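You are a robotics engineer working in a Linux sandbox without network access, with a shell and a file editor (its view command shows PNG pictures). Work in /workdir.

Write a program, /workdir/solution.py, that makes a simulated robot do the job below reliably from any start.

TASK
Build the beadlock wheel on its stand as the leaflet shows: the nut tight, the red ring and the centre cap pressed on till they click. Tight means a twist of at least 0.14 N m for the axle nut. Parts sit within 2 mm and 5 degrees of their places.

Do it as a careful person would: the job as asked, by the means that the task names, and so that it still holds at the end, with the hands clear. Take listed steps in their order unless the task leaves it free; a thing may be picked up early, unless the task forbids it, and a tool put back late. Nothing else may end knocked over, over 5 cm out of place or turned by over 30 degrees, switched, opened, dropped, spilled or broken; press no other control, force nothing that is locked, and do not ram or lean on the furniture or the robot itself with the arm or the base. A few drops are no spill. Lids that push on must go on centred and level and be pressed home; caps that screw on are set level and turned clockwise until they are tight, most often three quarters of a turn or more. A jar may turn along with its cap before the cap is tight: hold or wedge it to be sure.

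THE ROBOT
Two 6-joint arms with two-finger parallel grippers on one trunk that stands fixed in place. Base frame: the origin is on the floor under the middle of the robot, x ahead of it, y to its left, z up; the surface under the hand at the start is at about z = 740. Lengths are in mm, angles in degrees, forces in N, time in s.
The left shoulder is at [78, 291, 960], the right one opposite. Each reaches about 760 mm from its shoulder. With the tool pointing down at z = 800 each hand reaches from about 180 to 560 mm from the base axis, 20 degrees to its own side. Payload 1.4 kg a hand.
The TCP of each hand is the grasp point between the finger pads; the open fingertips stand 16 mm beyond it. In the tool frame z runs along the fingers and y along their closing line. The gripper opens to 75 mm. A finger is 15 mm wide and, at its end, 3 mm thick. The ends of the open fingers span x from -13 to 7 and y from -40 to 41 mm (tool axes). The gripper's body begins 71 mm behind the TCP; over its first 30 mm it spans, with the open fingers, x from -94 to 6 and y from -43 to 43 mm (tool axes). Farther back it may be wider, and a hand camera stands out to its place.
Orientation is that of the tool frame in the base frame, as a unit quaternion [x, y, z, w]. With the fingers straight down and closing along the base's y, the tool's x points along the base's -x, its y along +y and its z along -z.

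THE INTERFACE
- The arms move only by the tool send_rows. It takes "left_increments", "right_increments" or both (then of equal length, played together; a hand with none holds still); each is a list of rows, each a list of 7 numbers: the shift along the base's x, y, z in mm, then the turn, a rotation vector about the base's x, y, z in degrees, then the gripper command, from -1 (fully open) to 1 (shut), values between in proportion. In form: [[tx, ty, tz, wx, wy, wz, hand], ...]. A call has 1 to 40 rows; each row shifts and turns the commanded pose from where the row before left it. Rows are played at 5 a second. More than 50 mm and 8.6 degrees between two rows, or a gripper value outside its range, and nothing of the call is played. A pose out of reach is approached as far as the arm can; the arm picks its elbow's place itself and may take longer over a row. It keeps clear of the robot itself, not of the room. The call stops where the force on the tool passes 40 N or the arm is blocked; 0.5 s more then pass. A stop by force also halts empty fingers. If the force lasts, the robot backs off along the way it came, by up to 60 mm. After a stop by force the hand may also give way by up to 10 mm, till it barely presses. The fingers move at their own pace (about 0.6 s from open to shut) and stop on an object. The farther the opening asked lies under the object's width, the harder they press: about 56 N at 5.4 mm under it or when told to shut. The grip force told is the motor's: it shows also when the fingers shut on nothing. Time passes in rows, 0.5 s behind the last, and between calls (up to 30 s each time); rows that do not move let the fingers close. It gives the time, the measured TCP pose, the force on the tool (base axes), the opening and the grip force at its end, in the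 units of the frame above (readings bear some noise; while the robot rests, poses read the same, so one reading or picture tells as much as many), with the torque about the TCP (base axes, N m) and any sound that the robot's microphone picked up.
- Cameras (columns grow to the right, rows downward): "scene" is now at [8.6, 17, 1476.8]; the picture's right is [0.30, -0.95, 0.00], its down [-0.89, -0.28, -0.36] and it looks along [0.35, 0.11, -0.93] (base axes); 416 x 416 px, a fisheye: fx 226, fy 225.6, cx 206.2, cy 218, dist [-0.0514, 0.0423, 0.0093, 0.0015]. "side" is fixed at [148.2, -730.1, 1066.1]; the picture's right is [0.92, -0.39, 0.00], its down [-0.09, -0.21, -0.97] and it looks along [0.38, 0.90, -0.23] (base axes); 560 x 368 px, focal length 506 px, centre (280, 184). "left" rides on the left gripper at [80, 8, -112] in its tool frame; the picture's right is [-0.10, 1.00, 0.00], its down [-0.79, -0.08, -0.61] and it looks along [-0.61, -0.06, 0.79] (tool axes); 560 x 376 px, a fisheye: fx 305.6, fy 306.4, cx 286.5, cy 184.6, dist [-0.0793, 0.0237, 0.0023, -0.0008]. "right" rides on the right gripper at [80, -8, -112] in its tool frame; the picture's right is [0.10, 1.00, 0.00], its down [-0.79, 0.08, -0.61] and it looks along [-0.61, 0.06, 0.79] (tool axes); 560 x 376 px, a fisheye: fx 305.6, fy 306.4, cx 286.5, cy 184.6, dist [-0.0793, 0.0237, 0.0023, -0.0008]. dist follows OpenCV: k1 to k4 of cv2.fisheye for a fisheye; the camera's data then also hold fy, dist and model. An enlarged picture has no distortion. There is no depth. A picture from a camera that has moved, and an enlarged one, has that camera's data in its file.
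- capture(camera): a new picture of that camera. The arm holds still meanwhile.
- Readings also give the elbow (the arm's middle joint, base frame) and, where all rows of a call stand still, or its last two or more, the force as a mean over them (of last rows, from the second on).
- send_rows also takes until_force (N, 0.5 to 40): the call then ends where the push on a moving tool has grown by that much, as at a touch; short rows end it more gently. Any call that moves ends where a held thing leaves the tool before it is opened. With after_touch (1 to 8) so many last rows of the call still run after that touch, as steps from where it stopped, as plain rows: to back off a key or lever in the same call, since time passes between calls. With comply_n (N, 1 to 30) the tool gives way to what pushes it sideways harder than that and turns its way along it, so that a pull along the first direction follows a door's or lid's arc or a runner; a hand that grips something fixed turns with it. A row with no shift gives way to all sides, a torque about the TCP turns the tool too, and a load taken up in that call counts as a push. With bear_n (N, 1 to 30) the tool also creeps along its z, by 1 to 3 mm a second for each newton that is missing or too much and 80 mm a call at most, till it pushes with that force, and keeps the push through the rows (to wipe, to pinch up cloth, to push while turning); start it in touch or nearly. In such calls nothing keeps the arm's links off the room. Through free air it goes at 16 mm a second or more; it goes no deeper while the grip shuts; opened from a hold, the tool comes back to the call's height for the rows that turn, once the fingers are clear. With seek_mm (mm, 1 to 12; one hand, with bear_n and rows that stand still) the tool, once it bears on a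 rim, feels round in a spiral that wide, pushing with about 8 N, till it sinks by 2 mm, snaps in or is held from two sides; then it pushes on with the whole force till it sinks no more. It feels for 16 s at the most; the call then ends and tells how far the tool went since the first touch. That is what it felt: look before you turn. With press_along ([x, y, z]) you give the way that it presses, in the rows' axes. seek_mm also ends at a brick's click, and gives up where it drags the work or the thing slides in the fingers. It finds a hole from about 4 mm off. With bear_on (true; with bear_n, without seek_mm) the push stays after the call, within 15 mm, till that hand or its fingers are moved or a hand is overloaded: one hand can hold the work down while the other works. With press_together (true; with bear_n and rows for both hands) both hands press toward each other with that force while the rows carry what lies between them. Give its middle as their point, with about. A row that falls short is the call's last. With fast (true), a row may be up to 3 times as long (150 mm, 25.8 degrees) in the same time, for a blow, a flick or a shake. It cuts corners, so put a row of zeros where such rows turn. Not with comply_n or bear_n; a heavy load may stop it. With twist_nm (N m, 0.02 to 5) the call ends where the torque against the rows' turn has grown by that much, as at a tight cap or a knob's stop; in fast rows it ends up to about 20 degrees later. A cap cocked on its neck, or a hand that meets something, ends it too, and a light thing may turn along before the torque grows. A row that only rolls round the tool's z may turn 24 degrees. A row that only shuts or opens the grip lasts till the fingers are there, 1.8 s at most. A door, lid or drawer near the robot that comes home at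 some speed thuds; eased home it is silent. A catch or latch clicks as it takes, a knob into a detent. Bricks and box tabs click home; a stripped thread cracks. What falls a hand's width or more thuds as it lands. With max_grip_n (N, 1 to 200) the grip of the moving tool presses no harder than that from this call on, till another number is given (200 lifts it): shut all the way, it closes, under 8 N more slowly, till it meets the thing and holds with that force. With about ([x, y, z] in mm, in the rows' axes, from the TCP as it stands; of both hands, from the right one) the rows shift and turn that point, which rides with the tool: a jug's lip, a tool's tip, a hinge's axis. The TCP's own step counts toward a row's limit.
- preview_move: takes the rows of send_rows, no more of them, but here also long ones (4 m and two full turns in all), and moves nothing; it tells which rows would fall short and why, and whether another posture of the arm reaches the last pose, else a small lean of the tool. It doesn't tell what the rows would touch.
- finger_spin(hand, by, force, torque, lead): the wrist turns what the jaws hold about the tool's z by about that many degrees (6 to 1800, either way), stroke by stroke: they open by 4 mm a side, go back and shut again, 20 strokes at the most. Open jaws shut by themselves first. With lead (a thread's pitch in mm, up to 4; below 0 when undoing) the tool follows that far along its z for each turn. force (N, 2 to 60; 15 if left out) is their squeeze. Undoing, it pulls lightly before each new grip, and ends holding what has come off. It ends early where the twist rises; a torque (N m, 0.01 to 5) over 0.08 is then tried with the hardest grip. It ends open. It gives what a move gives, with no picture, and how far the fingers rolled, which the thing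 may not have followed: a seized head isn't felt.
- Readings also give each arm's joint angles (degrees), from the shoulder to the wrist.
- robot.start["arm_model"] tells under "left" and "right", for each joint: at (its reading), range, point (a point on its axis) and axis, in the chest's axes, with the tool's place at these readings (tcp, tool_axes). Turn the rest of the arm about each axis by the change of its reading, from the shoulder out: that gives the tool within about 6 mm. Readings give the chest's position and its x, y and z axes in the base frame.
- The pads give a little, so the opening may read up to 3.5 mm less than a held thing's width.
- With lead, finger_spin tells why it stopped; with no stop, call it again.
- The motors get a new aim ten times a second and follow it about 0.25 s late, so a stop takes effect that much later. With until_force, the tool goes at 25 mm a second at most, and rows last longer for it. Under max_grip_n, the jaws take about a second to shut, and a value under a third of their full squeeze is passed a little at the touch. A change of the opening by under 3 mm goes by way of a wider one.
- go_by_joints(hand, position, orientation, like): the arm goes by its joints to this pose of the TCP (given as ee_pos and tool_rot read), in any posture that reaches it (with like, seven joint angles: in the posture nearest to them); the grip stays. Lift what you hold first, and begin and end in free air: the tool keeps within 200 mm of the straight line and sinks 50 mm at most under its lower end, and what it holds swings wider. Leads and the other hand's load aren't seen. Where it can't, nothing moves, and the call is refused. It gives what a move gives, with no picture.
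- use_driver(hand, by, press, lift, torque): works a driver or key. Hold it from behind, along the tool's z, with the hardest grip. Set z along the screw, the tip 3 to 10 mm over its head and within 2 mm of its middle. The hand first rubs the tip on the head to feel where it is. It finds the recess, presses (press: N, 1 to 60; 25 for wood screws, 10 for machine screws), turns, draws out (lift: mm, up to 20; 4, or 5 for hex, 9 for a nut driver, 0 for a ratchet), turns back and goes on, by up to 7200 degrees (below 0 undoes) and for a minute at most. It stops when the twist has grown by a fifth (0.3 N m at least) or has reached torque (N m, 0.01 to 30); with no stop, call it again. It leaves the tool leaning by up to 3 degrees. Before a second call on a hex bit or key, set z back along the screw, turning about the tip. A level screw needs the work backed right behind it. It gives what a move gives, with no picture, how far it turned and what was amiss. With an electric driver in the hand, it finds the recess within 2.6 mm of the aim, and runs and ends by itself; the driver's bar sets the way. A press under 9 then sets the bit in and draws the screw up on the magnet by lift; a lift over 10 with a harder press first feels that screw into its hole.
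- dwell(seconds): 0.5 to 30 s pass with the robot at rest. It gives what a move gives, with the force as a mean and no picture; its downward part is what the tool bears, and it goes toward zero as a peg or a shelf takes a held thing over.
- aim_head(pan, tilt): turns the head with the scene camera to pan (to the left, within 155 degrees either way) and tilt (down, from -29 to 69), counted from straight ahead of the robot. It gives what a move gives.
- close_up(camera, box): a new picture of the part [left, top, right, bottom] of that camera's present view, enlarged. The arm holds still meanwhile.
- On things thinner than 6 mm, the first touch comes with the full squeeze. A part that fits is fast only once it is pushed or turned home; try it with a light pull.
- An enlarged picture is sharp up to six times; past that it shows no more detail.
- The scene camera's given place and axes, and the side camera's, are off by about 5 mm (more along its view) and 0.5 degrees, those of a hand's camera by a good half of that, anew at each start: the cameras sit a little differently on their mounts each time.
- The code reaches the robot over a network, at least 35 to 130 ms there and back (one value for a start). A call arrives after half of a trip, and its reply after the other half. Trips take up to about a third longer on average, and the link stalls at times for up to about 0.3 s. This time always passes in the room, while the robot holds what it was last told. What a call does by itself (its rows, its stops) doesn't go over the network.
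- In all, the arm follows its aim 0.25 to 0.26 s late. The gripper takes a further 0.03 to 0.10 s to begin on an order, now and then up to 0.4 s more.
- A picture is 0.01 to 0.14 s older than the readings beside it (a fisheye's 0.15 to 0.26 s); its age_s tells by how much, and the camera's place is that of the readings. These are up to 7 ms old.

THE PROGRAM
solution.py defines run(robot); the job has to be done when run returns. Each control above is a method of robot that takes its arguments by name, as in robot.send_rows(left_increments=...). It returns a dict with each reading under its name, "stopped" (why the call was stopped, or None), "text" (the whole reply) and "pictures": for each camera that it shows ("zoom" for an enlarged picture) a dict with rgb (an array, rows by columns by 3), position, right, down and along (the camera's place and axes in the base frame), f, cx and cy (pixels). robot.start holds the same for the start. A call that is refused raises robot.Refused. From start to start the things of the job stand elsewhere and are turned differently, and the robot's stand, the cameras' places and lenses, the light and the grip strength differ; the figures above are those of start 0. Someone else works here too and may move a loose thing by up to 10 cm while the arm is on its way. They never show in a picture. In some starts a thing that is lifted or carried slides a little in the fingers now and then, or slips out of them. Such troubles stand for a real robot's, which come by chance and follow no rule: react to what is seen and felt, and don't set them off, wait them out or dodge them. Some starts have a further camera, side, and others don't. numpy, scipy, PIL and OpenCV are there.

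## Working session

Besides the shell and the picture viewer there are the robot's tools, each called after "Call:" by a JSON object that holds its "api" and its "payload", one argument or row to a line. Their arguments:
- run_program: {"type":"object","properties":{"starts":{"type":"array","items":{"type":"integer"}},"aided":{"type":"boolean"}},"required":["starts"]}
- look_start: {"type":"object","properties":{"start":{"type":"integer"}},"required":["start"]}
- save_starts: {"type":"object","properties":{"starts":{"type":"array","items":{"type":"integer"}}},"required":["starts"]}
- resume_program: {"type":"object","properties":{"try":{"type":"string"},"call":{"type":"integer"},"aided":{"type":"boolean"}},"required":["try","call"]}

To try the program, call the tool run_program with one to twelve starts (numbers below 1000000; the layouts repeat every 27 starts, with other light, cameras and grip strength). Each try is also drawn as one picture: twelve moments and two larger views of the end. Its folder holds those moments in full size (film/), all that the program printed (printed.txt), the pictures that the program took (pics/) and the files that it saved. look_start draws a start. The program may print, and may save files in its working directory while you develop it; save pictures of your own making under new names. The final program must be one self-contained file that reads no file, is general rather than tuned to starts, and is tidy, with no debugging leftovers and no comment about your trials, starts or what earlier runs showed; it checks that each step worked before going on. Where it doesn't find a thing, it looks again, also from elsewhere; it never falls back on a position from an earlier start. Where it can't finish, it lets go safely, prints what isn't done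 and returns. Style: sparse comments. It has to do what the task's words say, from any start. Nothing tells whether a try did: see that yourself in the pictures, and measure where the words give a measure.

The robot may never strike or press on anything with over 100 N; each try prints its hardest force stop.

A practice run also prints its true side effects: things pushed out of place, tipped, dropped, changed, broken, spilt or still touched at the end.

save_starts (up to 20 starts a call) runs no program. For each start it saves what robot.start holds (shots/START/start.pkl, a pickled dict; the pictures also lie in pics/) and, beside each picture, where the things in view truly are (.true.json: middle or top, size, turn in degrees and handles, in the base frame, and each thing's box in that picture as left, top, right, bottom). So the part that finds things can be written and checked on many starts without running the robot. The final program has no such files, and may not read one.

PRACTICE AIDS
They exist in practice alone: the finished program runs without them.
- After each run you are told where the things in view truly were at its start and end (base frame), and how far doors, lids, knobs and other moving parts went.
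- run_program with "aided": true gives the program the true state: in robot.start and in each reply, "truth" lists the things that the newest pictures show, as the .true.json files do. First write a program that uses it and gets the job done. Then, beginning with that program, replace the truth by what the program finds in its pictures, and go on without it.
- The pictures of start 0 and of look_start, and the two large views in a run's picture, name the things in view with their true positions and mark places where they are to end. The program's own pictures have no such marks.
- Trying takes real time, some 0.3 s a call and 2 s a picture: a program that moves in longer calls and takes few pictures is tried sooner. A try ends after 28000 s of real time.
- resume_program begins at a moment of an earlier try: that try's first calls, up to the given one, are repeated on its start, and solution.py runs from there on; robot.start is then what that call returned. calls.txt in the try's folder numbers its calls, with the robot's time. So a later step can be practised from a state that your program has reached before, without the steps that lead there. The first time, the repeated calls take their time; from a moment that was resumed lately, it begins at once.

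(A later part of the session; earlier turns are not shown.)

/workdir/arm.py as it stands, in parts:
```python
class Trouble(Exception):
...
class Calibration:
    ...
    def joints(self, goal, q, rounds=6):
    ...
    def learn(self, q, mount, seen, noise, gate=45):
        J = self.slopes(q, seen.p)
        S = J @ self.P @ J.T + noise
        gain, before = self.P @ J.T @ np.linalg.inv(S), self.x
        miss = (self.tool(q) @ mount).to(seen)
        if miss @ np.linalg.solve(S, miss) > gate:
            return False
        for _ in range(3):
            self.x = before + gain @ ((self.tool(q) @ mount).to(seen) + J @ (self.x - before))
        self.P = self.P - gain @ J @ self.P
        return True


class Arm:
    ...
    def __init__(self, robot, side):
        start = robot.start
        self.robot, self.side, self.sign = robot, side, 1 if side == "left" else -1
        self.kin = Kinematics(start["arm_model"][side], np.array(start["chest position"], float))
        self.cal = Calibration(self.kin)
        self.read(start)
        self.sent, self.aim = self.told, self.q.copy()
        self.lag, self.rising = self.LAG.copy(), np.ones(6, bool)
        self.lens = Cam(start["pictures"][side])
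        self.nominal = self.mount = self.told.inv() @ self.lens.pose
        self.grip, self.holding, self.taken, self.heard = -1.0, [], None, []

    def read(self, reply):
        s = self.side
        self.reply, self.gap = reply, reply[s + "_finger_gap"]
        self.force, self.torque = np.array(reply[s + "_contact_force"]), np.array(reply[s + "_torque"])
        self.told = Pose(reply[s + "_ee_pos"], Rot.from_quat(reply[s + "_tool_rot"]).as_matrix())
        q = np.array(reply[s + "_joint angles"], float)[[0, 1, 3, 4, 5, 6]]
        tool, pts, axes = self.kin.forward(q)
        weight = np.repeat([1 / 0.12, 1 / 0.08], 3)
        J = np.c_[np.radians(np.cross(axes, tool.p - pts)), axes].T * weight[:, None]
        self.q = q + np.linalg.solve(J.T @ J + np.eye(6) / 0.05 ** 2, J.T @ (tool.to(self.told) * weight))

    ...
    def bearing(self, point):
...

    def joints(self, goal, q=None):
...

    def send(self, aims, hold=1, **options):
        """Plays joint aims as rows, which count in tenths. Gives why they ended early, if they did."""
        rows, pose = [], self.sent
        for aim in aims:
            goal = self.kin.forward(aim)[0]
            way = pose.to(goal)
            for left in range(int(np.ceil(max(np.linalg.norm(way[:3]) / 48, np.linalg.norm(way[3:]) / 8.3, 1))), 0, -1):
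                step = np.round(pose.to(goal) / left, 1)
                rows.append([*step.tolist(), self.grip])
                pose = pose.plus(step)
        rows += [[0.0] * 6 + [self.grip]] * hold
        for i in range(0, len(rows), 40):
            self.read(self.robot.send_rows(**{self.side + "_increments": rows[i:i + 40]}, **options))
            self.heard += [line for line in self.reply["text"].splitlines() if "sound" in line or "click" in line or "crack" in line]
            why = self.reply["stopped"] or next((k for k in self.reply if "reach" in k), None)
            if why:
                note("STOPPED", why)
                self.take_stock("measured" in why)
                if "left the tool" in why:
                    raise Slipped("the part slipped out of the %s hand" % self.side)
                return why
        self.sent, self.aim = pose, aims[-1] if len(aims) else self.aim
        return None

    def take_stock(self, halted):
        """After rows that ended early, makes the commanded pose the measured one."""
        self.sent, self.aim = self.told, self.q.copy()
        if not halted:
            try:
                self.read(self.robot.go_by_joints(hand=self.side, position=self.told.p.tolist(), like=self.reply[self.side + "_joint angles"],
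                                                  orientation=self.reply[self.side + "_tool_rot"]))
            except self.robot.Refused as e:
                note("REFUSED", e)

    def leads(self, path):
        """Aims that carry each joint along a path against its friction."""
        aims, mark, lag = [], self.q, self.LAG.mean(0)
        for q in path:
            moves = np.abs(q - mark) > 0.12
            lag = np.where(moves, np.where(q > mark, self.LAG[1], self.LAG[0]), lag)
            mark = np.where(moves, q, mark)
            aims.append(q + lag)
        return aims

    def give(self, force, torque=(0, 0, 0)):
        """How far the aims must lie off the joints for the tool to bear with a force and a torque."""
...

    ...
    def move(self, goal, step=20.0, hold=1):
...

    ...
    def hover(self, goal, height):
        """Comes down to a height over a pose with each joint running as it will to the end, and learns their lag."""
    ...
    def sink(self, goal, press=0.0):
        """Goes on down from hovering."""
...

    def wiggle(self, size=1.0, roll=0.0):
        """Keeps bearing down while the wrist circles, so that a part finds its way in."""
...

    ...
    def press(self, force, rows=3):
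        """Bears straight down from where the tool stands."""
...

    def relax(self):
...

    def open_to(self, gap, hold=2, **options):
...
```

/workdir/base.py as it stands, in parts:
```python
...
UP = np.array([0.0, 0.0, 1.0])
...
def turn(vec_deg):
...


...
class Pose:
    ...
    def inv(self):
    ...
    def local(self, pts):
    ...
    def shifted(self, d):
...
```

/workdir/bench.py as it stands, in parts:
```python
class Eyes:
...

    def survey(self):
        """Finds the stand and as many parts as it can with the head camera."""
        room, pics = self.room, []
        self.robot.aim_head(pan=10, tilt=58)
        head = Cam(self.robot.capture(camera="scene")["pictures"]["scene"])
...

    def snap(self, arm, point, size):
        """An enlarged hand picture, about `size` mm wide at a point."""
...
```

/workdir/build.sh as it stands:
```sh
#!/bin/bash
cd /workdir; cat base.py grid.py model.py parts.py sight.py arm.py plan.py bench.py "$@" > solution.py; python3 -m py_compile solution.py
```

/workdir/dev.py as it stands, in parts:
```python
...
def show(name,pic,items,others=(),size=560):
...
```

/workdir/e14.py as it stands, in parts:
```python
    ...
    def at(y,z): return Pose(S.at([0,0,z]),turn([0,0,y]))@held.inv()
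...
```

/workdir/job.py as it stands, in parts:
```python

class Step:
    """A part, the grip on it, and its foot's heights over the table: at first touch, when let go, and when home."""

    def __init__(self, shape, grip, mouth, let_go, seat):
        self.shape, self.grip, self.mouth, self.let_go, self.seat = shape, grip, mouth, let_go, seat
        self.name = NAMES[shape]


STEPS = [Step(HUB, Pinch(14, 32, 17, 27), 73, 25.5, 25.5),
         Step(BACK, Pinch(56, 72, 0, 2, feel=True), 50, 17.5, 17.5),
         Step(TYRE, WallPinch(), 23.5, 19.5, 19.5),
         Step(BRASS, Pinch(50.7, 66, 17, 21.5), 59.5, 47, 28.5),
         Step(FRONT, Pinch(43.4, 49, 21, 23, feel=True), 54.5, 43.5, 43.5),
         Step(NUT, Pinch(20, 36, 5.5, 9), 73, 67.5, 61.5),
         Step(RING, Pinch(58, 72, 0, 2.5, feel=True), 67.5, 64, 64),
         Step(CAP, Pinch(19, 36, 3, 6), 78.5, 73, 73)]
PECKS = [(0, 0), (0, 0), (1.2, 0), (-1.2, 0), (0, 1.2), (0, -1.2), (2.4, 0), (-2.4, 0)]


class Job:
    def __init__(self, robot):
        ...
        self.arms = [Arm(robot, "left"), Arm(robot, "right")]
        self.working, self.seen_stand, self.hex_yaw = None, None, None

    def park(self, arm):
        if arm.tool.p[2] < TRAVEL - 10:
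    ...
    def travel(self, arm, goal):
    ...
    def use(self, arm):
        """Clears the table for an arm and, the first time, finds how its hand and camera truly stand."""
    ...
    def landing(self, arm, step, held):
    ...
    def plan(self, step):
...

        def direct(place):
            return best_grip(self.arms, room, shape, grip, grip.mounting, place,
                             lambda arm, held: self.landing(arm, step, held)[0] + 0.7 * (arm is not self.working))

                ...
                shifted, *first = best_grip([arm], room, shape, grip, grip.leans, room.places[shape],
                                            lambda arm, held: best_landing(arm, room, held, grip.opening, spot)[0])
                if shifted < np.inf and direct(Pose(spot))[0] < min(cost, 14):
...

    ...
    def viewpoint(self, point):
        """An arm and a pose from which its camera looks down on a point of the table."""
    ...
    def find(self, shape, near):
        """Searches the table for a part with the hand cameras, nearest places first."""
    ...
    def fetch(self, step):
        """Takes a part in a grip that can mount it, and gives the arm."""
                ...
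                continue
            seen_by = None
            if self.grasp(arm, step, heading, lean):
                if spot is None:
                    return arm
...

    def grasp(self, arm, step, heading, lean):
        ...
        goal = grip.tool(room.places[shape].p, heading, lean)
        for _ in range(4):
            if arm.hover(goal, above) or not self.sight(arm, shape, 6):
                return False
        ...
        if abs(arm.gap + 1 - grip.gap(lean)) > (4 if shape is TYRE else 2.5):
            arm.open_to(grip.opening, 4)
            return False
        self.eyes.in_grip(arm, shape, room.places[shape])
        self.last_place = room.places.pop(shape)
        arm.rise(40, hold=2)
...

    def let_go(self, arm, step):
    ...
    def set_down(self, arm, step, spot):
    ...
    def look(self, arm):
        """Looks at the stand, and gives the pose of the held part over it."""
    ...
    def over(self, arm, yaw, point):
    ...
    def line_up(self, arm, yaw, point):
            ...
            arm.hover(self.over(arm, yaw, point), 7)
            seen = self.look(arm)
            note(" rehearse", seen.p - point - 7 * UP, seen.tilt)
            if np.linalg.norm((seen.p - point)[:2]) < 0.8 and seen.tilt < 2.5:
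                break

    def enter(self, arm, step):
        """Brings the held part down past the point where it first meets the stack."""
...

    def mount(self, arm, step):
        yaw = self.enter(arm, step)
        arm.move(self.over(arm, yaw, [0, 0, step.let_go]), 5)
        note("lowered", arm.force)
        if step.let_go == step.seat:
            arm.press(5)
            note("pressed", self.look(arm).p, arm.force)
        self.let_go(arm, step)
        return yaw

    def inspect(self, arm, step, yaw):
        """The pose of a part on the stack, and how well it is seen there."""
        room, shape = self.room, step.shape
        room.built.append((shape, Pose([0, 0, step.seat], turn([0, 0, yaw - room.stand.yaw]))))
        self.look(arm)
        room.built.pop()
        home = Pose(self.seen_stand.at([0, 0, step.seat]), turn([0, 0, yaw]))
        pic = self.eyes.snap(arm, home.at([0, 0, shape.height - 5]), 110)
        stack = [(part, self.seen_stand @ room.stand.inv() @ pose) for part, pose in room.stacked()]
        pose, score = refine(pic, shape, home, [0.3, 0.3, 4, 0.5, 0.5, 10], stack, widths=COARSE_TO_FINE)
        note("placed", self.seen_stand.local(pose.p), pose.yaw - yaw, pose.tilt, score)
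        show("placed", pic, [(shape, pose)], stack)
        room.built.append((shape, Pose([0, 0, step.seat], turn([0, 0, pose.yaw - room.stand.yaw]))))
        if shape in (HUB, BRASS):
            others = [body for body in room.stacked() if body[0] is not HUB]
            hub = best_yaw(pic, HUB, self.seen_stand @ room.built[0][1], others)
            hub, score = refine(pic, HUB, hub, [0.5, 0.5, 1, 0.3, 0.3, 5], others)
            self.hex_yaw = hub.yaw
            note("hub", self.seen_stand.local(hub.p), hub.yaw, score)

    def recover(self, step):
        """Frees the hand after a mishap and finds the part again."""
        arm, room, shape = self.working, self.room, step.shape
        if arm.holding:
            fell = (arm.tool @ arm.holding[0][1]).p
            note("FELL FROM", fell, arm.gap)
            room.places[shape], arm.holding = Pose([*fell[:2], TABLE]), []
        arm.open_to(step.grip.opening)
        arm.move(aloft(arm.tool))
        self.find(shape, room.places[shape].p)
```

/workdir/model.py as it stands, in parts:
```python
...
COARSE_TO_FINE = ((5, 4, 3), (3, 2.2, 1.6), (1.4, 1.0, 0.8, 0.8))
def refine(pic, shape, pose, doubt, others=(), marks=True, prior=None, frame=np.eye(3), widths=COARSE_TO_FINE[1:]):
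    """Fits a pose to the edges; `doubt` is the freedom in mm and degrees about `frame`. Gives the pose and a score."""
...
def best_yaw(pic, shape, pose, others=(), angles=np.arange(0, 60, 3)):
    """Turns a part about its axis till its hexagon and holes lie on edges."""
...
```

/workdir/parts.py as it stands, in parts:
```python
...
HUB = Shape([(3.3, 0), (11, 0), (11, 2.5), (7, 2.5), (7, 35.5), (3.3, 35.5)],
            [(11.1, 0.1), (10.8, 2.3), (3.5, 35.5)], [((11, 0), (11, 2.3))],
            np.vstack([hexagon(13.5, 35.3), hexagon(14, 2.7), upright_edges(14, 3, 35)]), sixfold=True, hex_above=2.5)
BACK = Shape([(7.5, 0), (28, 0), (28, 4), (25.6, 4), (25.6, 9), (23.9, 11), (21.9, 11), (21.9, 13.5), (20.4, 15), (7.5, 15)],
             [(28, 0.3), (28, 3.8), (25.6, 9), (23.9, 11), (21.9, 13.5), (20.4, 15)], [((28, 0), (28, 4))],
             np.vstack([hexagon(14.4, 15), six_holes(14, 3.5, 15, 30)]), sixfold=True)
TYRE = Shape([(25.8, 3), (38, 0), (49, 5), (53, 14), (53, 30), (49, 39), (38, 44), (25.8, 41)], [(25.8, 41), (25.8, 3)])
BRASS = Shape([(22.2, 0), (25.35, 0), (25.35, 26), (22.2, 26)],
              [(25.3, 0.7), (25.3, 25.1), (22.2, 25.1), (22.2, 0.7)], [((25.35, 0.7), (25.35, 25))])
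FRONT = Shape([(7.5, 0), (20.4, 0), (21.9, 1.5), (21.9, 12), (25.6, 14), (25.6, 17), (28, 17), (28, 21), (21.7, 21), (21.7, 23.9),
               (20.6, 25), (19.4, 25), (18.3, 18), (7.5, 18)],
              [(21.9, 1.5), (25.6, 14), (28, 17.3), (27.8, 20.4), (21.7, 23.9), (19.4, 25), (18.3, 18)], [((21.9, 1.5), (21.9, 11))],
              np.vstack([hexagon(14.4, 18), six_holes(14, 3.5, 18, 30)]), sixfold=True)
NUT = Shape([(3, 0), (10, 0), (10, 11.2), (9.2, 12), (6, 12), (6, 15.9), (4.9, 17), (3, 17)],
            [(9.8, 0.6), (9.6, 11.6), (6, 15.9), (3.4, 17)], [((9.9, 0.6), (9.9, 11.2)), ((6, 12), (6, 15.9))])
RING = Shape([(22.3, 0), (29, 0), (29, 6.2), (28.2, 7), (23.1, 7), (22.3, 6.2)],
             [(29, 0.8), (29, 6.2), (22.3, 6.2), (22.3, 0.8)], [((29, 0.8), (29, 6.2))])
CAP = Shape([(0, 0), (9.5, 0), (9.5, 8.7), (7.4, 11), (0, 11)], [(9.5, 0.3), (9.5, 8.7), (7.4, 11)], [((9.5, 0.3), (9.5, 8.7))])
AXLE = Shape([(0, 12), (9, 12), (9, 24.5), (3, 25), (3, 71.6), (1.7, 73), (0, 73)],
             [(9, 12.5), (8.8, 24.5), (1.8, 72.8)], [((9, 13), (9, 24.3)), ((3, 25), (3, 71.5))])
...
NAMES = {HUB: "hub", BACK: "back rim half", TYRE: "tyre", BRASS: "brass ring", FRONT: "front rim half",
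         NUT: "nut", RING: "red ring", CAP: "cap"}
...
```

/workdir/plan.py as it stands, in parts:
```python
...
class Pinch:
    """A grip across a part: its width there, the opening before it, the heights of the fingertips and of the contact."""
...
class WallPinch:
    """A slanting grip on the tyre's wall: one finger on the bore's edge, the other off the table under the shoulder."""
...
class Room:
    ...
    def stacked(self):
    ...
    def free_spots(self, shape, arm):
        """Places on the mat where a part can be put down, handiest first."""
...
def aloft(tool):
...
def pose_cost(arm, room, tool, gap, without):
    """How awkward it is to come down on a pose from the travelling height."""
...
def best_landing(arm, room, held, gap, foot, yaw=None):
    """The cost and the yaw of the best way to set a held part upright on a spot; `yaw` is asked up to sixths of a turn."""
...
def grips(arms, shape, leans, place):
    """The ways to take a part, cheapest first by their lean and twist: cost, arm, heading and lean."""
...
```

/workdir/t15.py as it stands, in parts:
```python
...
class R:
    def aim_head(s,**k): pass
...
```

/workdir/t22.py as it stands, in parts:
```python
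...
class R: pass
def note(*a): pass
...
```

View /workdir/v/a.png

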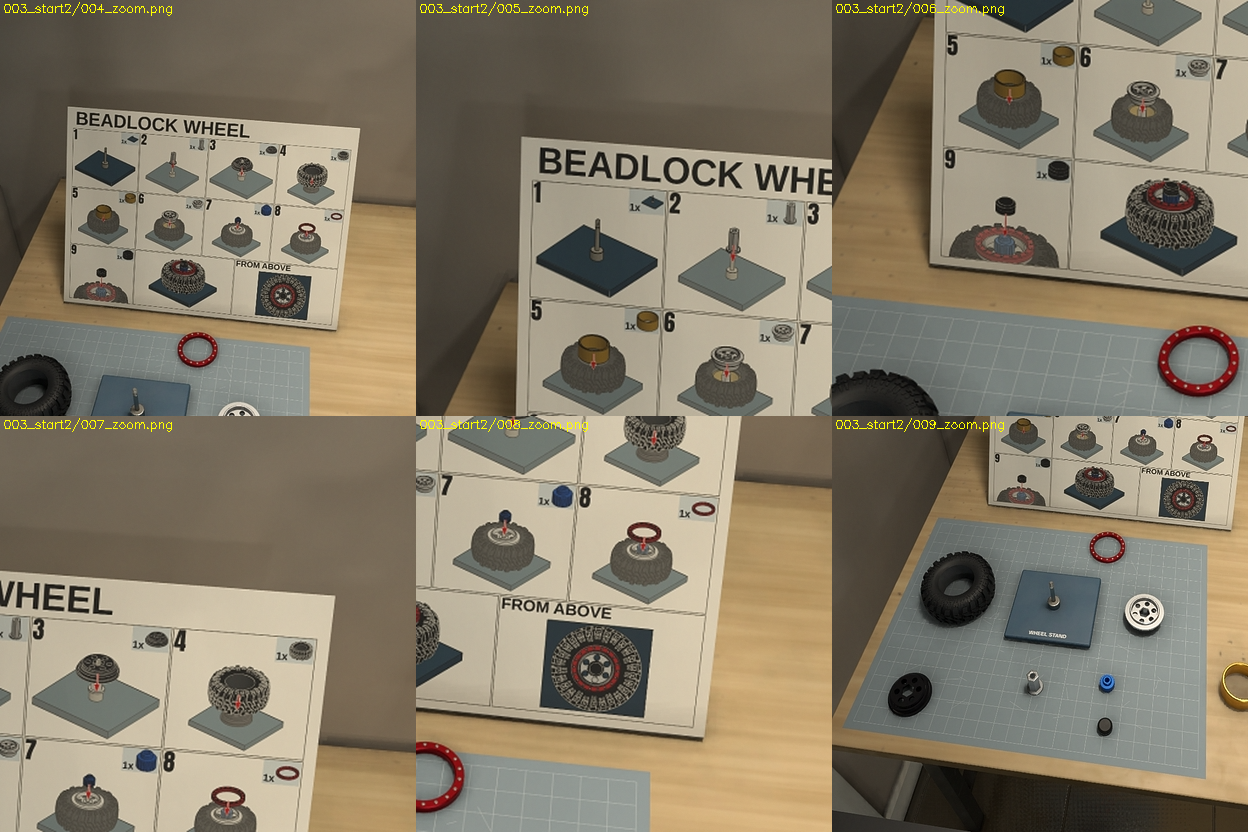

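```bash
cd /workdir && cp job.py job_029.txt && python3 - <<'EOF'
import re
s=open('arm.py').read()
s=s.replace('''        self.read(start)
        self.sent, self.aim = self.told, self.q.copy()
''','''        self.grip, self.holding, self.taken, self.heard = -1.0, [], None, ""
        self.read(start)
        self.sent, self.aim = self.told, self.q.copy()
''').replace('''        self.grip, self.holding, self.taken, self.heard = -1.0, [], None, []

''','''
''')
s=s.replace('''        self.reply, self.gap = reply, reply[s + "_finger_gap"]
''','''        self.reply, self.gap = reply, reply[s + "_finger_gap"]
        self.heard += str(reply.get("heard", ""))
''')
s=s.replace('''            self.heard += [line for line in self.reply["text"].splitlines() if "sound" in line or "click" in line or "crack" in line]
''','')
s=s.replace('''self.take_stock("measured" in why)''','''self.take_stock()''')
a=s.index('    def take_stock');b=s.index('    def leads')
s=s[:a]+'''    def take_stock(self):
        """After rows that ended early, makes the commanded pose the measured one."""
        self.sent, self.aim = self.told, self.q.copy()
        try:
            self.read(self.robot.go_by_joints(hand=self.side, position=self.told.p.tolist(), like=self.reply[self.side + "_joint angles"],
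                                              orientation=self.reply[self.side + "_tool_rot"]))
        except self.robot.Refused as e:
            note("REFUSED", e)

'''+s[b:]
open('arm.py','w').write(s)

s=open('job.py').read()
a=s.index('class Step');b=s.index('PECKS')
s=s[:a]+'''class Step:
    """A part, the grip on it, its foot's heights over the table (at first touch, when let go, when home), and the
    fingers' opening for pushing on it."""

    def __init__(self, shape, grip, mouth, let_go, seat, push=None):
        self.shape, self.grip, self.mouth, self.let_go, self.seat, self.push = shape, grip, mouth, let_go, seat, push
        self.name = NAMES[shape]


STEPS = [Step(HUB, Pinch(14, 32, 17, 27), 73, 25.5, 25.5),
         Step(BACK, Pinch(56, 72, 0, 2, feel=True), 50, 17.5, 17.5),
         Step(TYRE, WallPinch(), 23.5, 19.5, 19.5, push=66),
         Step(BRASS, Pinch(50.7, 66, 17, 21.5), 59.5, 47, 29.5, push=44),
         Step(FRONT, Pinch(43.4, 49, 21, 23, feel=True), 54.5, 43.5, 43.5),
         Step(NUT, Pinch(20, 36, 5.5, 9), 73, 67.5, 61.3),
         Step(RING, Pinch(58, 72, 0, 2.5, feel=True), 67.5, 64, 64, push=48),
         Step(CAP, Pinch(19, 36, 3, 6), 78.5, 73, 73, push=0)]
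THREAD_PITCH = 1.0
'''+s[b:]
s=s.replace('''        self.working, self.seen_stand, self.hex_yaw = None, None, None
''','''        self.working, self.seen_stand, self.hex_yaw = None, None, None
        self.failed, self.taken_by, self.snapped = [], None, False
''')
s=s.replace('''self.landing(arm, step, held)[0] + 0.7 * (arm is not self.working))''','''self.landing(arm, step, held)[0] + 0.7 * (arm is not self.working), self.failed)''')
s=s.replace('''lambda arm, held: best_landing(arm, room, held, grip.opening, spot)[0])''','''lambda arm, held: best_landing(arm, room, held, grip.opening, spot)[0], self.failed)''')
s=s.replace('''            seen_by = None
            if self.grasp(arm, step, heading, lean):
''','''            seen_by, self.taken_by = None, (arm, heading, lean)
            if self.grasp(arm, step, heading, lean):
''')
s=s.replace('''            arm.open_to(grip.opening, 4)
            return False
''','''            self.failed.append(self.taken_by)
            arm.open_to(grip.opening, 4)
            return False
''')
s=s.replace("self.last_place = room.places.pop(shape)","del room.places[shape]")
s=s.replace('''        for _ in range(4):
            arm.hover(self.over(arm, yaw, point), 7)''','''        for _ in range(3):
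            arm.hover(self.over(arm, yaw, point), 7)''').replace("[:2]) < 0.8 and seen.tilt < 2.5","[:2]) < 1.1 and seen.tilt < 2.5")
s=s.replace('''            seen = self.look(arm)
            note(" try", seen.p, seen.tilt, arm.force, arm.heard)
''','''            if "snap" in arm.heard:
                return yaw
            seen = self.look(arm)
            note(" try", seen.p, seen.tilt, arm.force, arm.heard)
''')
a=s.index('    def mount(')
s=s[:a]+'''    def mount(self, arm, step):
        """Puts the held part on the stack and lets go. Gives its yaw."""
        arm.heard = ""
        yaw = self.enter(arm, step)
        if step.shape in (RING, CAP):
            self.press_till_snap(arm)
        elif step.shape is NUT:
            arm.press(4)
        else:
            arm.move(self.over(arm, yaw, [0, 0, step.let_go]), 5)
            note("lowered", arm.force)
            if step.let_go == step.seat:
                self.press_home(arm, step)
        self.let_go(arm, step)
        return yaw

    def press_home(self, arm, step):
        for force in (5, 7, 10):
            arm.press(force)
            seen = self.look(arm)
            note("pressed", seen.p, seen.tilt, arm.force)
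            if seen.p[2] < step.seat + 2:
                return
            arm.wiggle(1.5, 3 * step.shape.sixfold)

    def press_till_snap(self, arm):
        for force in (4, 9, 14, 18):
            if "snap" not in arm.heard:
                arm.press(force)
                note("press", force, arm.force, arm.heard)
        if "snap" not in arm.heard:
            arm.press(10)
            arm.wiggle(1.0)
        self.snapped |= "snap" in arm.heard

    def on_stack(self, arm, step, yaw=0.0):
        """The pose over the stand of a part that sits on the stack, or None."""
        room, shape = self.room, step.shape
        room.built.append((shape, Pose([0, 0, step.seat], turn([0, 0, yaw - room.stand.yaw]))))
        try:
            self.look(arm)
        finally:
            room.built.pop()
        stand = self.seen_stand
        pic = self.eyes.snap(arm, stand.at([0, 0, step.seat + shape.height - 5]), 110)
        stack = [(part, stand @ room.stand.inv() @ pose) for part, pose in room.stacked()]
        fits = []
        for z in np.arange(step.seat, step.mouth + 9, 3):
            pose = Pose(stand.at([0, 0, z]), turn([0, 0, yaw]))
            if shape.sixfold and fits:
                pose = best_yaw(pic, shape, pose, stack)
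            fits.append(refine(pic, shape, pose, [0.5, 0.5, 2, 1.5, 1.5, 10], stack, widths=COARSE_TO_FINE))
        note("on stack", [(round(stand.local(pose.p)[2], 1), round(score, 2)) for pose, score in fits])
        pose, score = max(fits, key=lambda fit: fit[1] + 0.05 * (fit is fits[0]))
        note("placed", stand.local(pose.p), pose.yaw - yaw, pose.tilt, score)
        show("placed", pic, [(shape, pose)], stack)
        if shape is HUB:
            self.hex_yaw = pose.yaw
        if shape is BRASS:
            others = [body for body in stack if body[0] is not HUB] + [(shape, pose)]
            hub = best_yaw(pic, HUB, stand @ room.built[0][1], others)
            hub, sure = refine(pic, HUB, hub, [0.5, 0.5, 1, 0.3, 0.3, 5], others)
            self.hex_yaw = hub.yaw if sure > 0.35 else self.hex_yaw
            note("hub", stand.local(hub.p), hub.yaw, sure)
        return stand.inv() @ pose if score > 0.35 else None

    def push(self, step, seen):
        """Pushes a part on the stack home with the fingertips, where it stands highest."""
        tips = Pinch(0, step.push, 0, 1.5)
        top = Pose(self.room.stand.at([0, 0, seen.p[2] + step.shape.height]))
        high = self.room.stand.R @ -seen.R[:, 2]
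        across = np.degrees(np.arctan2(high[1], high[0])) + 90

        def cost(way):
            arm, heading, lean = way[1:]
            return (way[0] + 0.7 * (arm is not self.working) + abs(np.sin(np.radians(heading - across))) * seen.tilt
                    + pose_cost(arm, self.room, tips.tool(top.p, heading, lean), step.push, (AXLE,)))

        _, arm, heading, lean = min(grips(self.arms, step.shape, {10: 0, 20: 1, 0: 1, 30: 3}, top), key=cost)
        self.use(arm)
        arm.open_to(step.push, 0)
        self.travel(arm, tips.tool(top.p + 25 * UP, heading, lean))
        for _ in range(2):
            self.look(arm)
            goal = tips.tool(self.seen_stand.at(top.p - self.room.stand.p), heading, lean)
            arm.hover(goal, 8)
        arm.heard = ""
        arm.sink(goal, 2)
        if step.shape in (RING, CAP):
            self.press_till_snap(arm)
        else:
            arm.press(6)
            arm.press(10)
        arm.relax()
        arm.move(aloft(arm.tool).shifted(-UP * 15), 10)
        arm.open_to(step.grip.opening)

    def sweep(self, step):
        """The arm and the lean that can turn the nut farthest at a stroke, and the stroke's first and last headings."""
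        foot, ways = self.room.stand.at([0, 0, step.seat]), []
        for arm, (lean, cost) in itertools.product(self.arms, {10: 0, 20: 10, 0: 20, 30: 40}.items()):
            headings = arm.bearing(foot) + np.arange(100, -101, -10)
            free = [pose_cost(arm, self.room, step.grip.tool(foot, heading, lean), 30, (AXLE,)) < 6 for heading in headings]
            for ok, run in itertools.groupby(zip(free, headings), key=lambda pair: pair[0]):
                span = [heading for _, heading in run]
                if ok and len(span) > 4:
                    ways.append((span[0] - span[-1] - cost - 40 * (arm is not self.working), arm, lean, span[0], span[-1]))
        if not ways:
            raise Trouble("neither arm can turn the nut")
        return max(ways, key=lambda way: way[0])[1:]

    def arc(self, arm, step, lean, z, first, last, stride):
        """Joint angles for the hand as it turns round the axle."""
        path = []
        for heading in np.linspace(first, last, int(np.ceil(abs(last - first) / stride)) + 1)[1:]:
            path.append(arm.joints(step.grip.tool(self.seen_stand.at([0, 0, z]), heading, lean), path[-1] if path else None))
        return path

    def turn_nut(self, arm, path, down):
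        push = arm.give(-UP * down)
        return arm.send([aim + push for aim in arm.leads(path)], 3)

    def screw(self, step, z):
        """Runs the nut down with a light grip, which slips before it can do harm, and then tightens it."""
        arm, lean, first, last = self.sweep(step)
        note("sweep", arm.side, lean, first - last)
        self.use(arm)
        arm.open_to(30, 0)
        self.travel(arm, step.grip.tool(self.room.stand.at([0, 0, z + 25]), first, lean))
        self.look(arm)
        arm.hover(step.grip.tool(self.seen_stand.at([0, 0, z]), first, lean), 8)
        self.look(arm)
        arm.sink(step.grip.tool(self.seen_stand.at([0, 0, z]), first, lean))
        advance, idle = THREAD_PITCH * (first - last) / 360, 0
        while z > step.seat + 0.6:
            before = z
            for _ in range(int(np.clip((z - step.seat) / advance, 1, 4))):
                arm.move(step.grip.tool(self.seen_stand.at([0, 0, z]), first, lean), hold=0)
                arm.open_to(0, 5, max_grip_n=14)
                z -= advance
                self.turn_nut(arm, self.arc(arm, step, lean, z, first, last, 7), 2.5 + 2 * idle)
                note("stroke", z, arm.gap, arm.force, arm.torque, arm.aim - arm.q)
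                arm.open_to(29, 2)
                arm.send(arm.leads(self.arc(arm, step, lean, z, last, first, 8)), 2)
            z = self.nut_height(arm, z, before)
            idle = idle + 1 if z > before - 0.3 else 0
            if idle > 2:
                raise Trouble("the nut does not run down its thread")
        self.tighten(arm, step, lean, first, last)
        self.let_go(arm, step)

    def nut_height(self, arm, low, high):
        self.look(arm)
        stand = self.seen_stand
        pic = self.eyes.snap(arm, stand.at([0, 0, low + 10]), 60)
        stack = [(part, stand @ at) for part, at in self.room.built]
        pose, score = max((refine(pic, NUT, Pose(stand.at([0, 0, z])), [0.4, 0.4, 2, 0.5, 0.5, 0], stack, widths=COARSE_TO_FINE)
                           for z in (low, high)), key=lambda fit: fit[1])
        note("  nut", stand.local(pose.p), score)
        show("nut", pic, [(NUT, pose)], stack)
        if score < 0.3:
            raise Trouble("the nut is not seen on the axle")
        return stand.local(pose.p)[2]

    def finish(self, step, seen):
        """Brings a part that sits on the stack home. Tells whether it is."""
        arm, shape = self.working, step.shape
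        if shape is NUT and seen.p[2] < step.let_go + 2 and seen.tilt < 5:
            self.screw(step, seen.p[2])
            return True
        home = seen.p[2] < step.seat + 2 and seen.tilt < 3
        if home and (self.snapped or shape not in (RING, CAP)):
            return True
        if step.push is not None and seen.p[2] < (step.let_go if shape is BRASS else step.mouth + 3):
            self.push(step, seen)
        else:
            self.room.places[shape] = self.room.stand @ Pose(seen.p, turn([0, 0, seen.yaw]))
        return False

    def recover(self, step, slipped):
        """Frees the hand after a mishap. Gives where the part was last."""
        arm, room = self.working, self.room
        last = (arm.tool @ arm.holding[0][1]).p if arm.holding else room.places.get(step.shape, room.stand).p
        note("RECOVER", last, slipped, arm.gap)
        if arm.holding and not slipped:
            self.failed.append(self.taken_by)
            self.put_aside(arm, step)
        else:
            arm.holding = []
            arm.open_to(max(step.grip.opening, arm.gap), max_grip_n=200)
            arm.move(aloft(arm.tool), 10)
        return last

    def put_aside(self, arm, step):
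        arm.relax()
        arm.move(aloft(arm.tool), 8)
        spots = [(best_landing(arm, self.room, arm.holding[0][1], step.grip.opening, spot)[0] + 0.1 * i, spot)
                 for i, spot in enumerate(self.room.free_spots(step.shape, arm)[:20])]
        if not spots:
            raise Trouble("there is no room to put the %s down" % step.name)
        self.set_down(arm, step, min(spots, key=lambda spot: spot[0])[1])

    def face_stand(self):
        arm, tool = self.viewpoint(self.room.stand.p)
        self.use(arm)
        arm.open_to(75, 0)
        self.travel(arm, tool)

    def build(self, step):
        """Gets one part home, whatever state a mishap has left it in."""
        room, shape = self.room, step.shape
        self.failed, self.snapped = [], False
        last, yaw, mishap = room.stand.p, 0.0, None
        for _ in range(8):
            try:
                if mishap:
                    trouble, mishap = mishap, None
                    last = self.recover(step, isinstance(trouble, Slipped))
                    if shape not in room.places and np.linalg.norm((last - room.stand.p)[:2]) < 70:
                        self.face_stand()
                if shape in room.places:
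                    yaw = self.mount(self.fetch(step), step)
                    last = room.stand.p
                seen = self.on_stack(self.working, step, yaw) if np.linalg.norm((last - room.stand.p)[:2]) < 70 else None
                if seen is None:
                    self.find(shape, last)
                elif self.finish(step, seen):
                    room.built.append((shape, Pose([0, 0, step.seat], turn([0, 0, seen.yaw]))))
                    return
            except (Trouble, self.robot.Refused) as trouble:
                note("MISHAP", repr(trouble))
                mishap = reason = trouble
        raise mishap or Trouble("the %s would not go home" % step.name)

    def begin(self):
        for arm in self.arms:
            self.park(arm)
        if not any(self.eyes.survey(pan) for pan in (10, -10, 30)):
            raise Trouble("the stand is nowhere to be seen")
        for step in STEPS:
            if step.shape not in self.room.places:
                self.find(step.shape, self.room.stand.p)

    def leave(self):
        """Puts down what a hand still holds, and takes the hands away."""
        arm = self.working
        if arm is None:
            return
        if arm.holding:
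            try:
                self.put_aside(arm, next(step for step in STEPS if step.shape is arm.holding[0][0]))
            except (Trouble, self.robot.Refused) as trouble:
                print("A part could not be put down:", trouble)
        arm.open_to(min(arm.gap + 10, 75))
        self.park(arm)


def run(robot):
    job, todo = Job(timed(robot)), list(STEPS)
    try:
        job.begin()
        while todo:
            note("=====", todo[0].name, robot.start["time"], timed.report())
            job.build(todo[0])
            todo.pop(0)
        print("The wheel is built.")
    except (Trouble, robot.Refused) as trouble:
        print("Not done: %s (%s)." % (", ".join(step.name for step in todo), trouble))
    job.leave()
    note("=====", timed.report())
'''
open('job.py','w').write(s)
s=open('bench.py').read()
s=s.replace("def survey(self):","def survey(self, pan):").replace("aim_head(pan=10,","aim_head(pan=pan,")
open('bench.py','w').write(s)
EOF
cat >> dev.py <<'EOF'

import time as _time
class timed:
    T={};t0=_time.time();now=0
    def __init__(s,r): s.r=r
    def __getattr__(s,k):
        f=getattr(s.r,k)
        if k in('start','Refused'): return f
        def g(**kw):
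            t=_time.time();x=f(**kw);e=timed.T.setdefault(k,[0,0]);e[0]+=1;e[1]+=_time.time()-t;timed.now=x.get('time',timed.now);timed.last=x
            if 'heard' in x: note('HEARD',x['heard'])
            return x
        return g
    @staticmethod
    def report(): return 'sim %.0f real %.0f cpu %.0f'%(timed.now,_time.time()-timed.t0,_time.process_time()),{k:(v[0],round(v[1])) for k,v in timed.T.items()}
EOF
cat > e15.py <<'EOF'

def truth(job,arm):
    job.eyes.snap(arm,job.seen_stand.at([0,0,60]),120)
    return {t['name'][:9]:(t.get('yaw'),t['centre'][2]) for t in timed.last.get('truth',[]) if t['name'] in('axle nut','wheel stand','front rim half','hexagon hub')}
def tighten(job,arm,step,lean,first,last):
    z=step.seat;done=False
    for k in range(3):
        arm.move(step.grip.tool(job.seen_stand.at([0,0,z]),first,lean),hold=0)
        arm.open_to(0,5,max_grip_n=200);h=first;note('T0',arm.torque,arm.gap,arm.reply[arm.side+'_gripper_force'],truth(job,arm))
        push=arm.give(-UP*3);path=job.arc(arm,step,lean,z,first,last,2);aims=arm.leads(path);i=0
        while i<len(aims):
            n=2 if arm.torque[2]>.2 else 4
            arm.send([a+push for a in aims[i:i+n]],3);i+=n;j=min(i,len(aims))-1
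            note('T',round(first-2*(j+1)),'lag',arm.q-path[j],'F',arm.force,'T',arm.torque,arm.gap,arm.heard,truth(job,arm))
            if arm.torque[2]>.6 or 'crack' in arm.heard or (arm.torque[2]>.2 and k>0 and i>60): done=True;break
        h=first-2*(j+1)
        arm.relax();note('relaxed',arm.torque,truth(job,arm))
        if done: return
        arm.open_to(29,2);arm.send(arm.leads(job.arc(arm,step,lean,z,last,first,8)),2)
Job.tighten=tighten
EOF
./build.sh dev.py job.py e15.py && echo ok; cat t22.py | head -30; cat devdata.py | cut -c1-300
```

```text
ok
from util import *
from devdata import LAY
exec(open('job.py').read())
class R: pass
def note(*a): pass
for s in (map(int,sys.argv[1:]) if sys.argv[1:] else range(27)):
    r=R();r.start=pickle.load(open(f'shots/{s}/start.pkl','rb'))
    job=Job(r);room=job.room;job.hex_yaw=17
    for k,(x,y,a) in LAY[s].items():
        if k=='STAND': room.stand=Pose([x,y,TABLE],turn([0,0,a+90]))
        else: room.places[globals()[k]]=Pose([x,y,TABLE],turn([0,0,a]))
    out=[];t=time.time()
    for st in STEPS:
        try:
            a,h,l,spot=job.plan(st);job.working=a
            out.append('%s%d/%d%s'%(a.side[0],l,h-a.bearing(room.places[st.shape].p),'' if spot is None else '>%d,%d'%tuple(spot[:2])))
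        except Trouble: out.append('NONE!')
        del room.places[st.shape]
    print(s,' '.join('%-9s'%o for o in out),'%.0fs'%(time.time()-t),flush=True)

LAY=[{'HUB': [577.0, 215.0, 100.0], 'BACK': [510.0, 150.0, -101.0], 'TYRE': [723.0, 42.0, -104.0], 'BRASS': [410.0, 81.0, 33.0], 'FRONT': [501.0, -196.0, -152.0], 'NUT': [395.0, -25.0, 106.0], 'RING': [260.0, -74.0, -88.0], 'CAP': [365.0, -95.0, 129.0], 'STAND': [516.0, 0.0, -135.0]}, {'HUB': [377.0
LEFT=[[298.5, 147.7, 1025.4], [286.9, 418.9, 1019.6], [331.7, 214.6, 956.3], [304.4, 140.4, 957.1], [271.7, 447.3, 954.7], [285.9, 174.7, 998.2], [298.5, 150.0, 1014.8], [311.6, 113.7, 990.2], [302.9, 385.7, 954.5], [355.9, 172.2, 957.5], [252.1, 107.2, 1013.8], [277.8, 439.8, 953.9], [283.5, 176.2,
```

```bash
cd /workdir && cat util.py | head -20; (nohup python3 t22.py > t22.out 2>&1 &)
```

```text
import json,glob,pickle,sys,time,os
for _f in ('base.py','grid.py','model.py','parts.py','sight.py','arm.py','plan.py','bench.py'): exec(open('/workdir/'+_f).read())
np.set_printoptions(suppress=True,precision=2,linewidth=170)
def note(*a): print(*[round(float(x),2) if isinstance(x,(float,np.floating)) else x for x in a])
def show(*a,**k): pass
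def loadp(path):
    path=path.replace('.png','')
    d=json.load(open(path+'.json'));d['rgb']=cv2.imread(path+'.png')[:,:,::-1].copy()
    return Picture(d)
def save(n,*ims,cols=None):
    cols=cols or len(ims)
    h=max(i.shape[0] for i in ims);w=max(i.shape[1] for i in ims)
    M=np.zeros(((len(ims)+cols-1)//cols*h,cols*w,3),np.uint8)
    for k,i in enumerate(ims):
        if i.ndim==2:i=np.dstack([i]*3)
        M[k//cols*h:k//cols*h+i.shape[0],k%cols*w:k%cols*w+i.shape[1]]=np.clip(i,0,255)
    cv2.imwrite(f'/workdir/v/{n}.png',M[:,:,::-1])
def overlay(pic,items,size=560,gamma=0.6,half=None,others=(),centre=None,label=''):
    uv=np.vstack([pic.visible(s,p,others)[1] for s,p in items])
    c=(uv.max(0)+uv.min(0))/2 if centre is None else centre;h=half or (uv.max(0)-uv.min(0)).max()/2+12
```

Call:
{"api": "run_program", "payload": {
  "starts": [2],
  "aided": true
}}

```text
start 2: the program ran to its end; ended at 814 s after 494 calls; force stops 0; side effects: none; picture: runs/030_start2/film.png
truly, at the start (base frame, mm): hexagon hub middle [350.0, 168.0, 758.0], turned -35.0 degrees; back rim half middle [320.0, 329.0, 748.0], turned 13.0 degrees; brass weight ring middle [381.0, -103.0, 753.0], turned 50.0 degrees; crawler tyre middle [472.0, 311.0, 762.0], turned -101.0 degrees; front rim half middle [467.0, 32.0, 753.0], turned -161.0 degrees; axle nut middle [365.0, 72.0, 748.0], turned -16.0 degrees; beadlock ring middle [583.0, 102.0, 743.0], turned -93.0 degrees; centre cap middle [312.0, 68.0, 745.0], turned -90.0 degrees; wheel stand middle [465.0, 165.0, 776.0], turned -90.0 degrees; printed bumper middle [420.0, -185.0, 749.0], turned -6.0 degrees; brown mailer left inner wall middle [402.0, -299.0, 741.0], turned to -0.0 degrees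 (shut 90.0, open 0.0); brown mailer left wall top middle [402.0, -330.0, 741.0], turned to -0.0 degrees (shut 90.0, open 0.0); brown mailer left front ear middle [323.0, -373.0, 741.0], turned to -0.0 degrees (shut 90.0, open 0.0); brown mailer left outer wall middle [402.0, -363.0, 741.0], turned to -0.0 degrees (shut 90.0, open 0.0); door lever middle [139.0, 572.0, 1021.0], turned to -0.0 degrees (shut 0.0, open 40.0); wheel leaflet middle [740.0, 110.0, 873.0], turned -90.0 degrees
truly, at the end (base frame, mm): hexagon hub middle [465.0, 165.0, 784.0], turned 61.0 degrees; back rim half middle [465.0, 165.0, 765.0], turned 118.0 degrees; brass weight ring middle [465.0, 165.0, 782.0], turned 160.0 degrees; crawler tyre middle [465.0, 165.0, 781.0], turned -40.0 degrees; front rim half middle [465.0, 165.0, 796.0], turned -63.0 degrees; axle nut middle [465.0, 165.0, 810.0], turned -92.0 degrees; beadlock ring middle [465.0, 165.0, 808.0], turned -106.0 degrees; centre cap middle [465.0, 165.0, 819.0], turned -66.0 degrees; door lever middle [139.0, 572.0, 1021.0], turned to -0.0 degrees (shut 0.0, open 40.0); brown mailer left front ear middle [323.0, -373.0, 741.0], turned to -0.0 degrees (shut 90.0, open 0.0); brown mailer front wall middle [322.0, -480.0, 741.0], turned to 0.0 degrees (shut 90.0, open 0.0); brown mailer left wall top middle [402.0, -330.0, 741.0], turned to -0.0 degrees (shut 90.0, open 0.0); brown mailer left outer wall middle [402.0, -363.0, 741.0], turned to -0.0 degrees (shut 90.0, open 0.0); brown mailer left inner wall middle [402.0, -299.0, 741.0], turned to -0.0 degrees (shut 90.0, open 0.0); brown mailer middle [402.0, -480.0, 741.0], turned -90.0 degrees; printed bumper middle [420.0, -185.0, 749.0], turned -6.0 degrees
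truly, parts that move: brown mailer left inner wall turns from 90 (shut) to 0 (open) degrees: -0 at the start, -0 to -0 on the way, -0 at the end; brown mailer left wall top turns from 90 (shut) to 0 (open) degrees: -0 at the start, -0 to -0 on the way, -0 at the end; brown mailer left front ear turns from 90 (shut) to 0 (open) degrees: -0 at the start, -0 to -0 on the way, -0 at the end; brown mailer left outer wall turns from 90 (shut) to 0 (open) degrees: -0 at the start, -0 to -0 on the way, -0 at the end; door lever turns from 0 (shut) to 40 (open) degrees: -0 at the start, -0 to -0 on the way, -0 at the end; door turns from 0 (shut) to 100 (open) degrees: 0 at the start, 0 to 0 on the way, 0 at the end; brown mailer front wall turns from 90 (shut) to 0 (open) degrees: 0 at the start, 0 to 0 on the way, 0 at the end; brown mailer left back ear turns from 90 (shut) to 0 (open) degrees: 0 at the start, 0 to 0 on the way, 0 at the end
The wheel is built.
```

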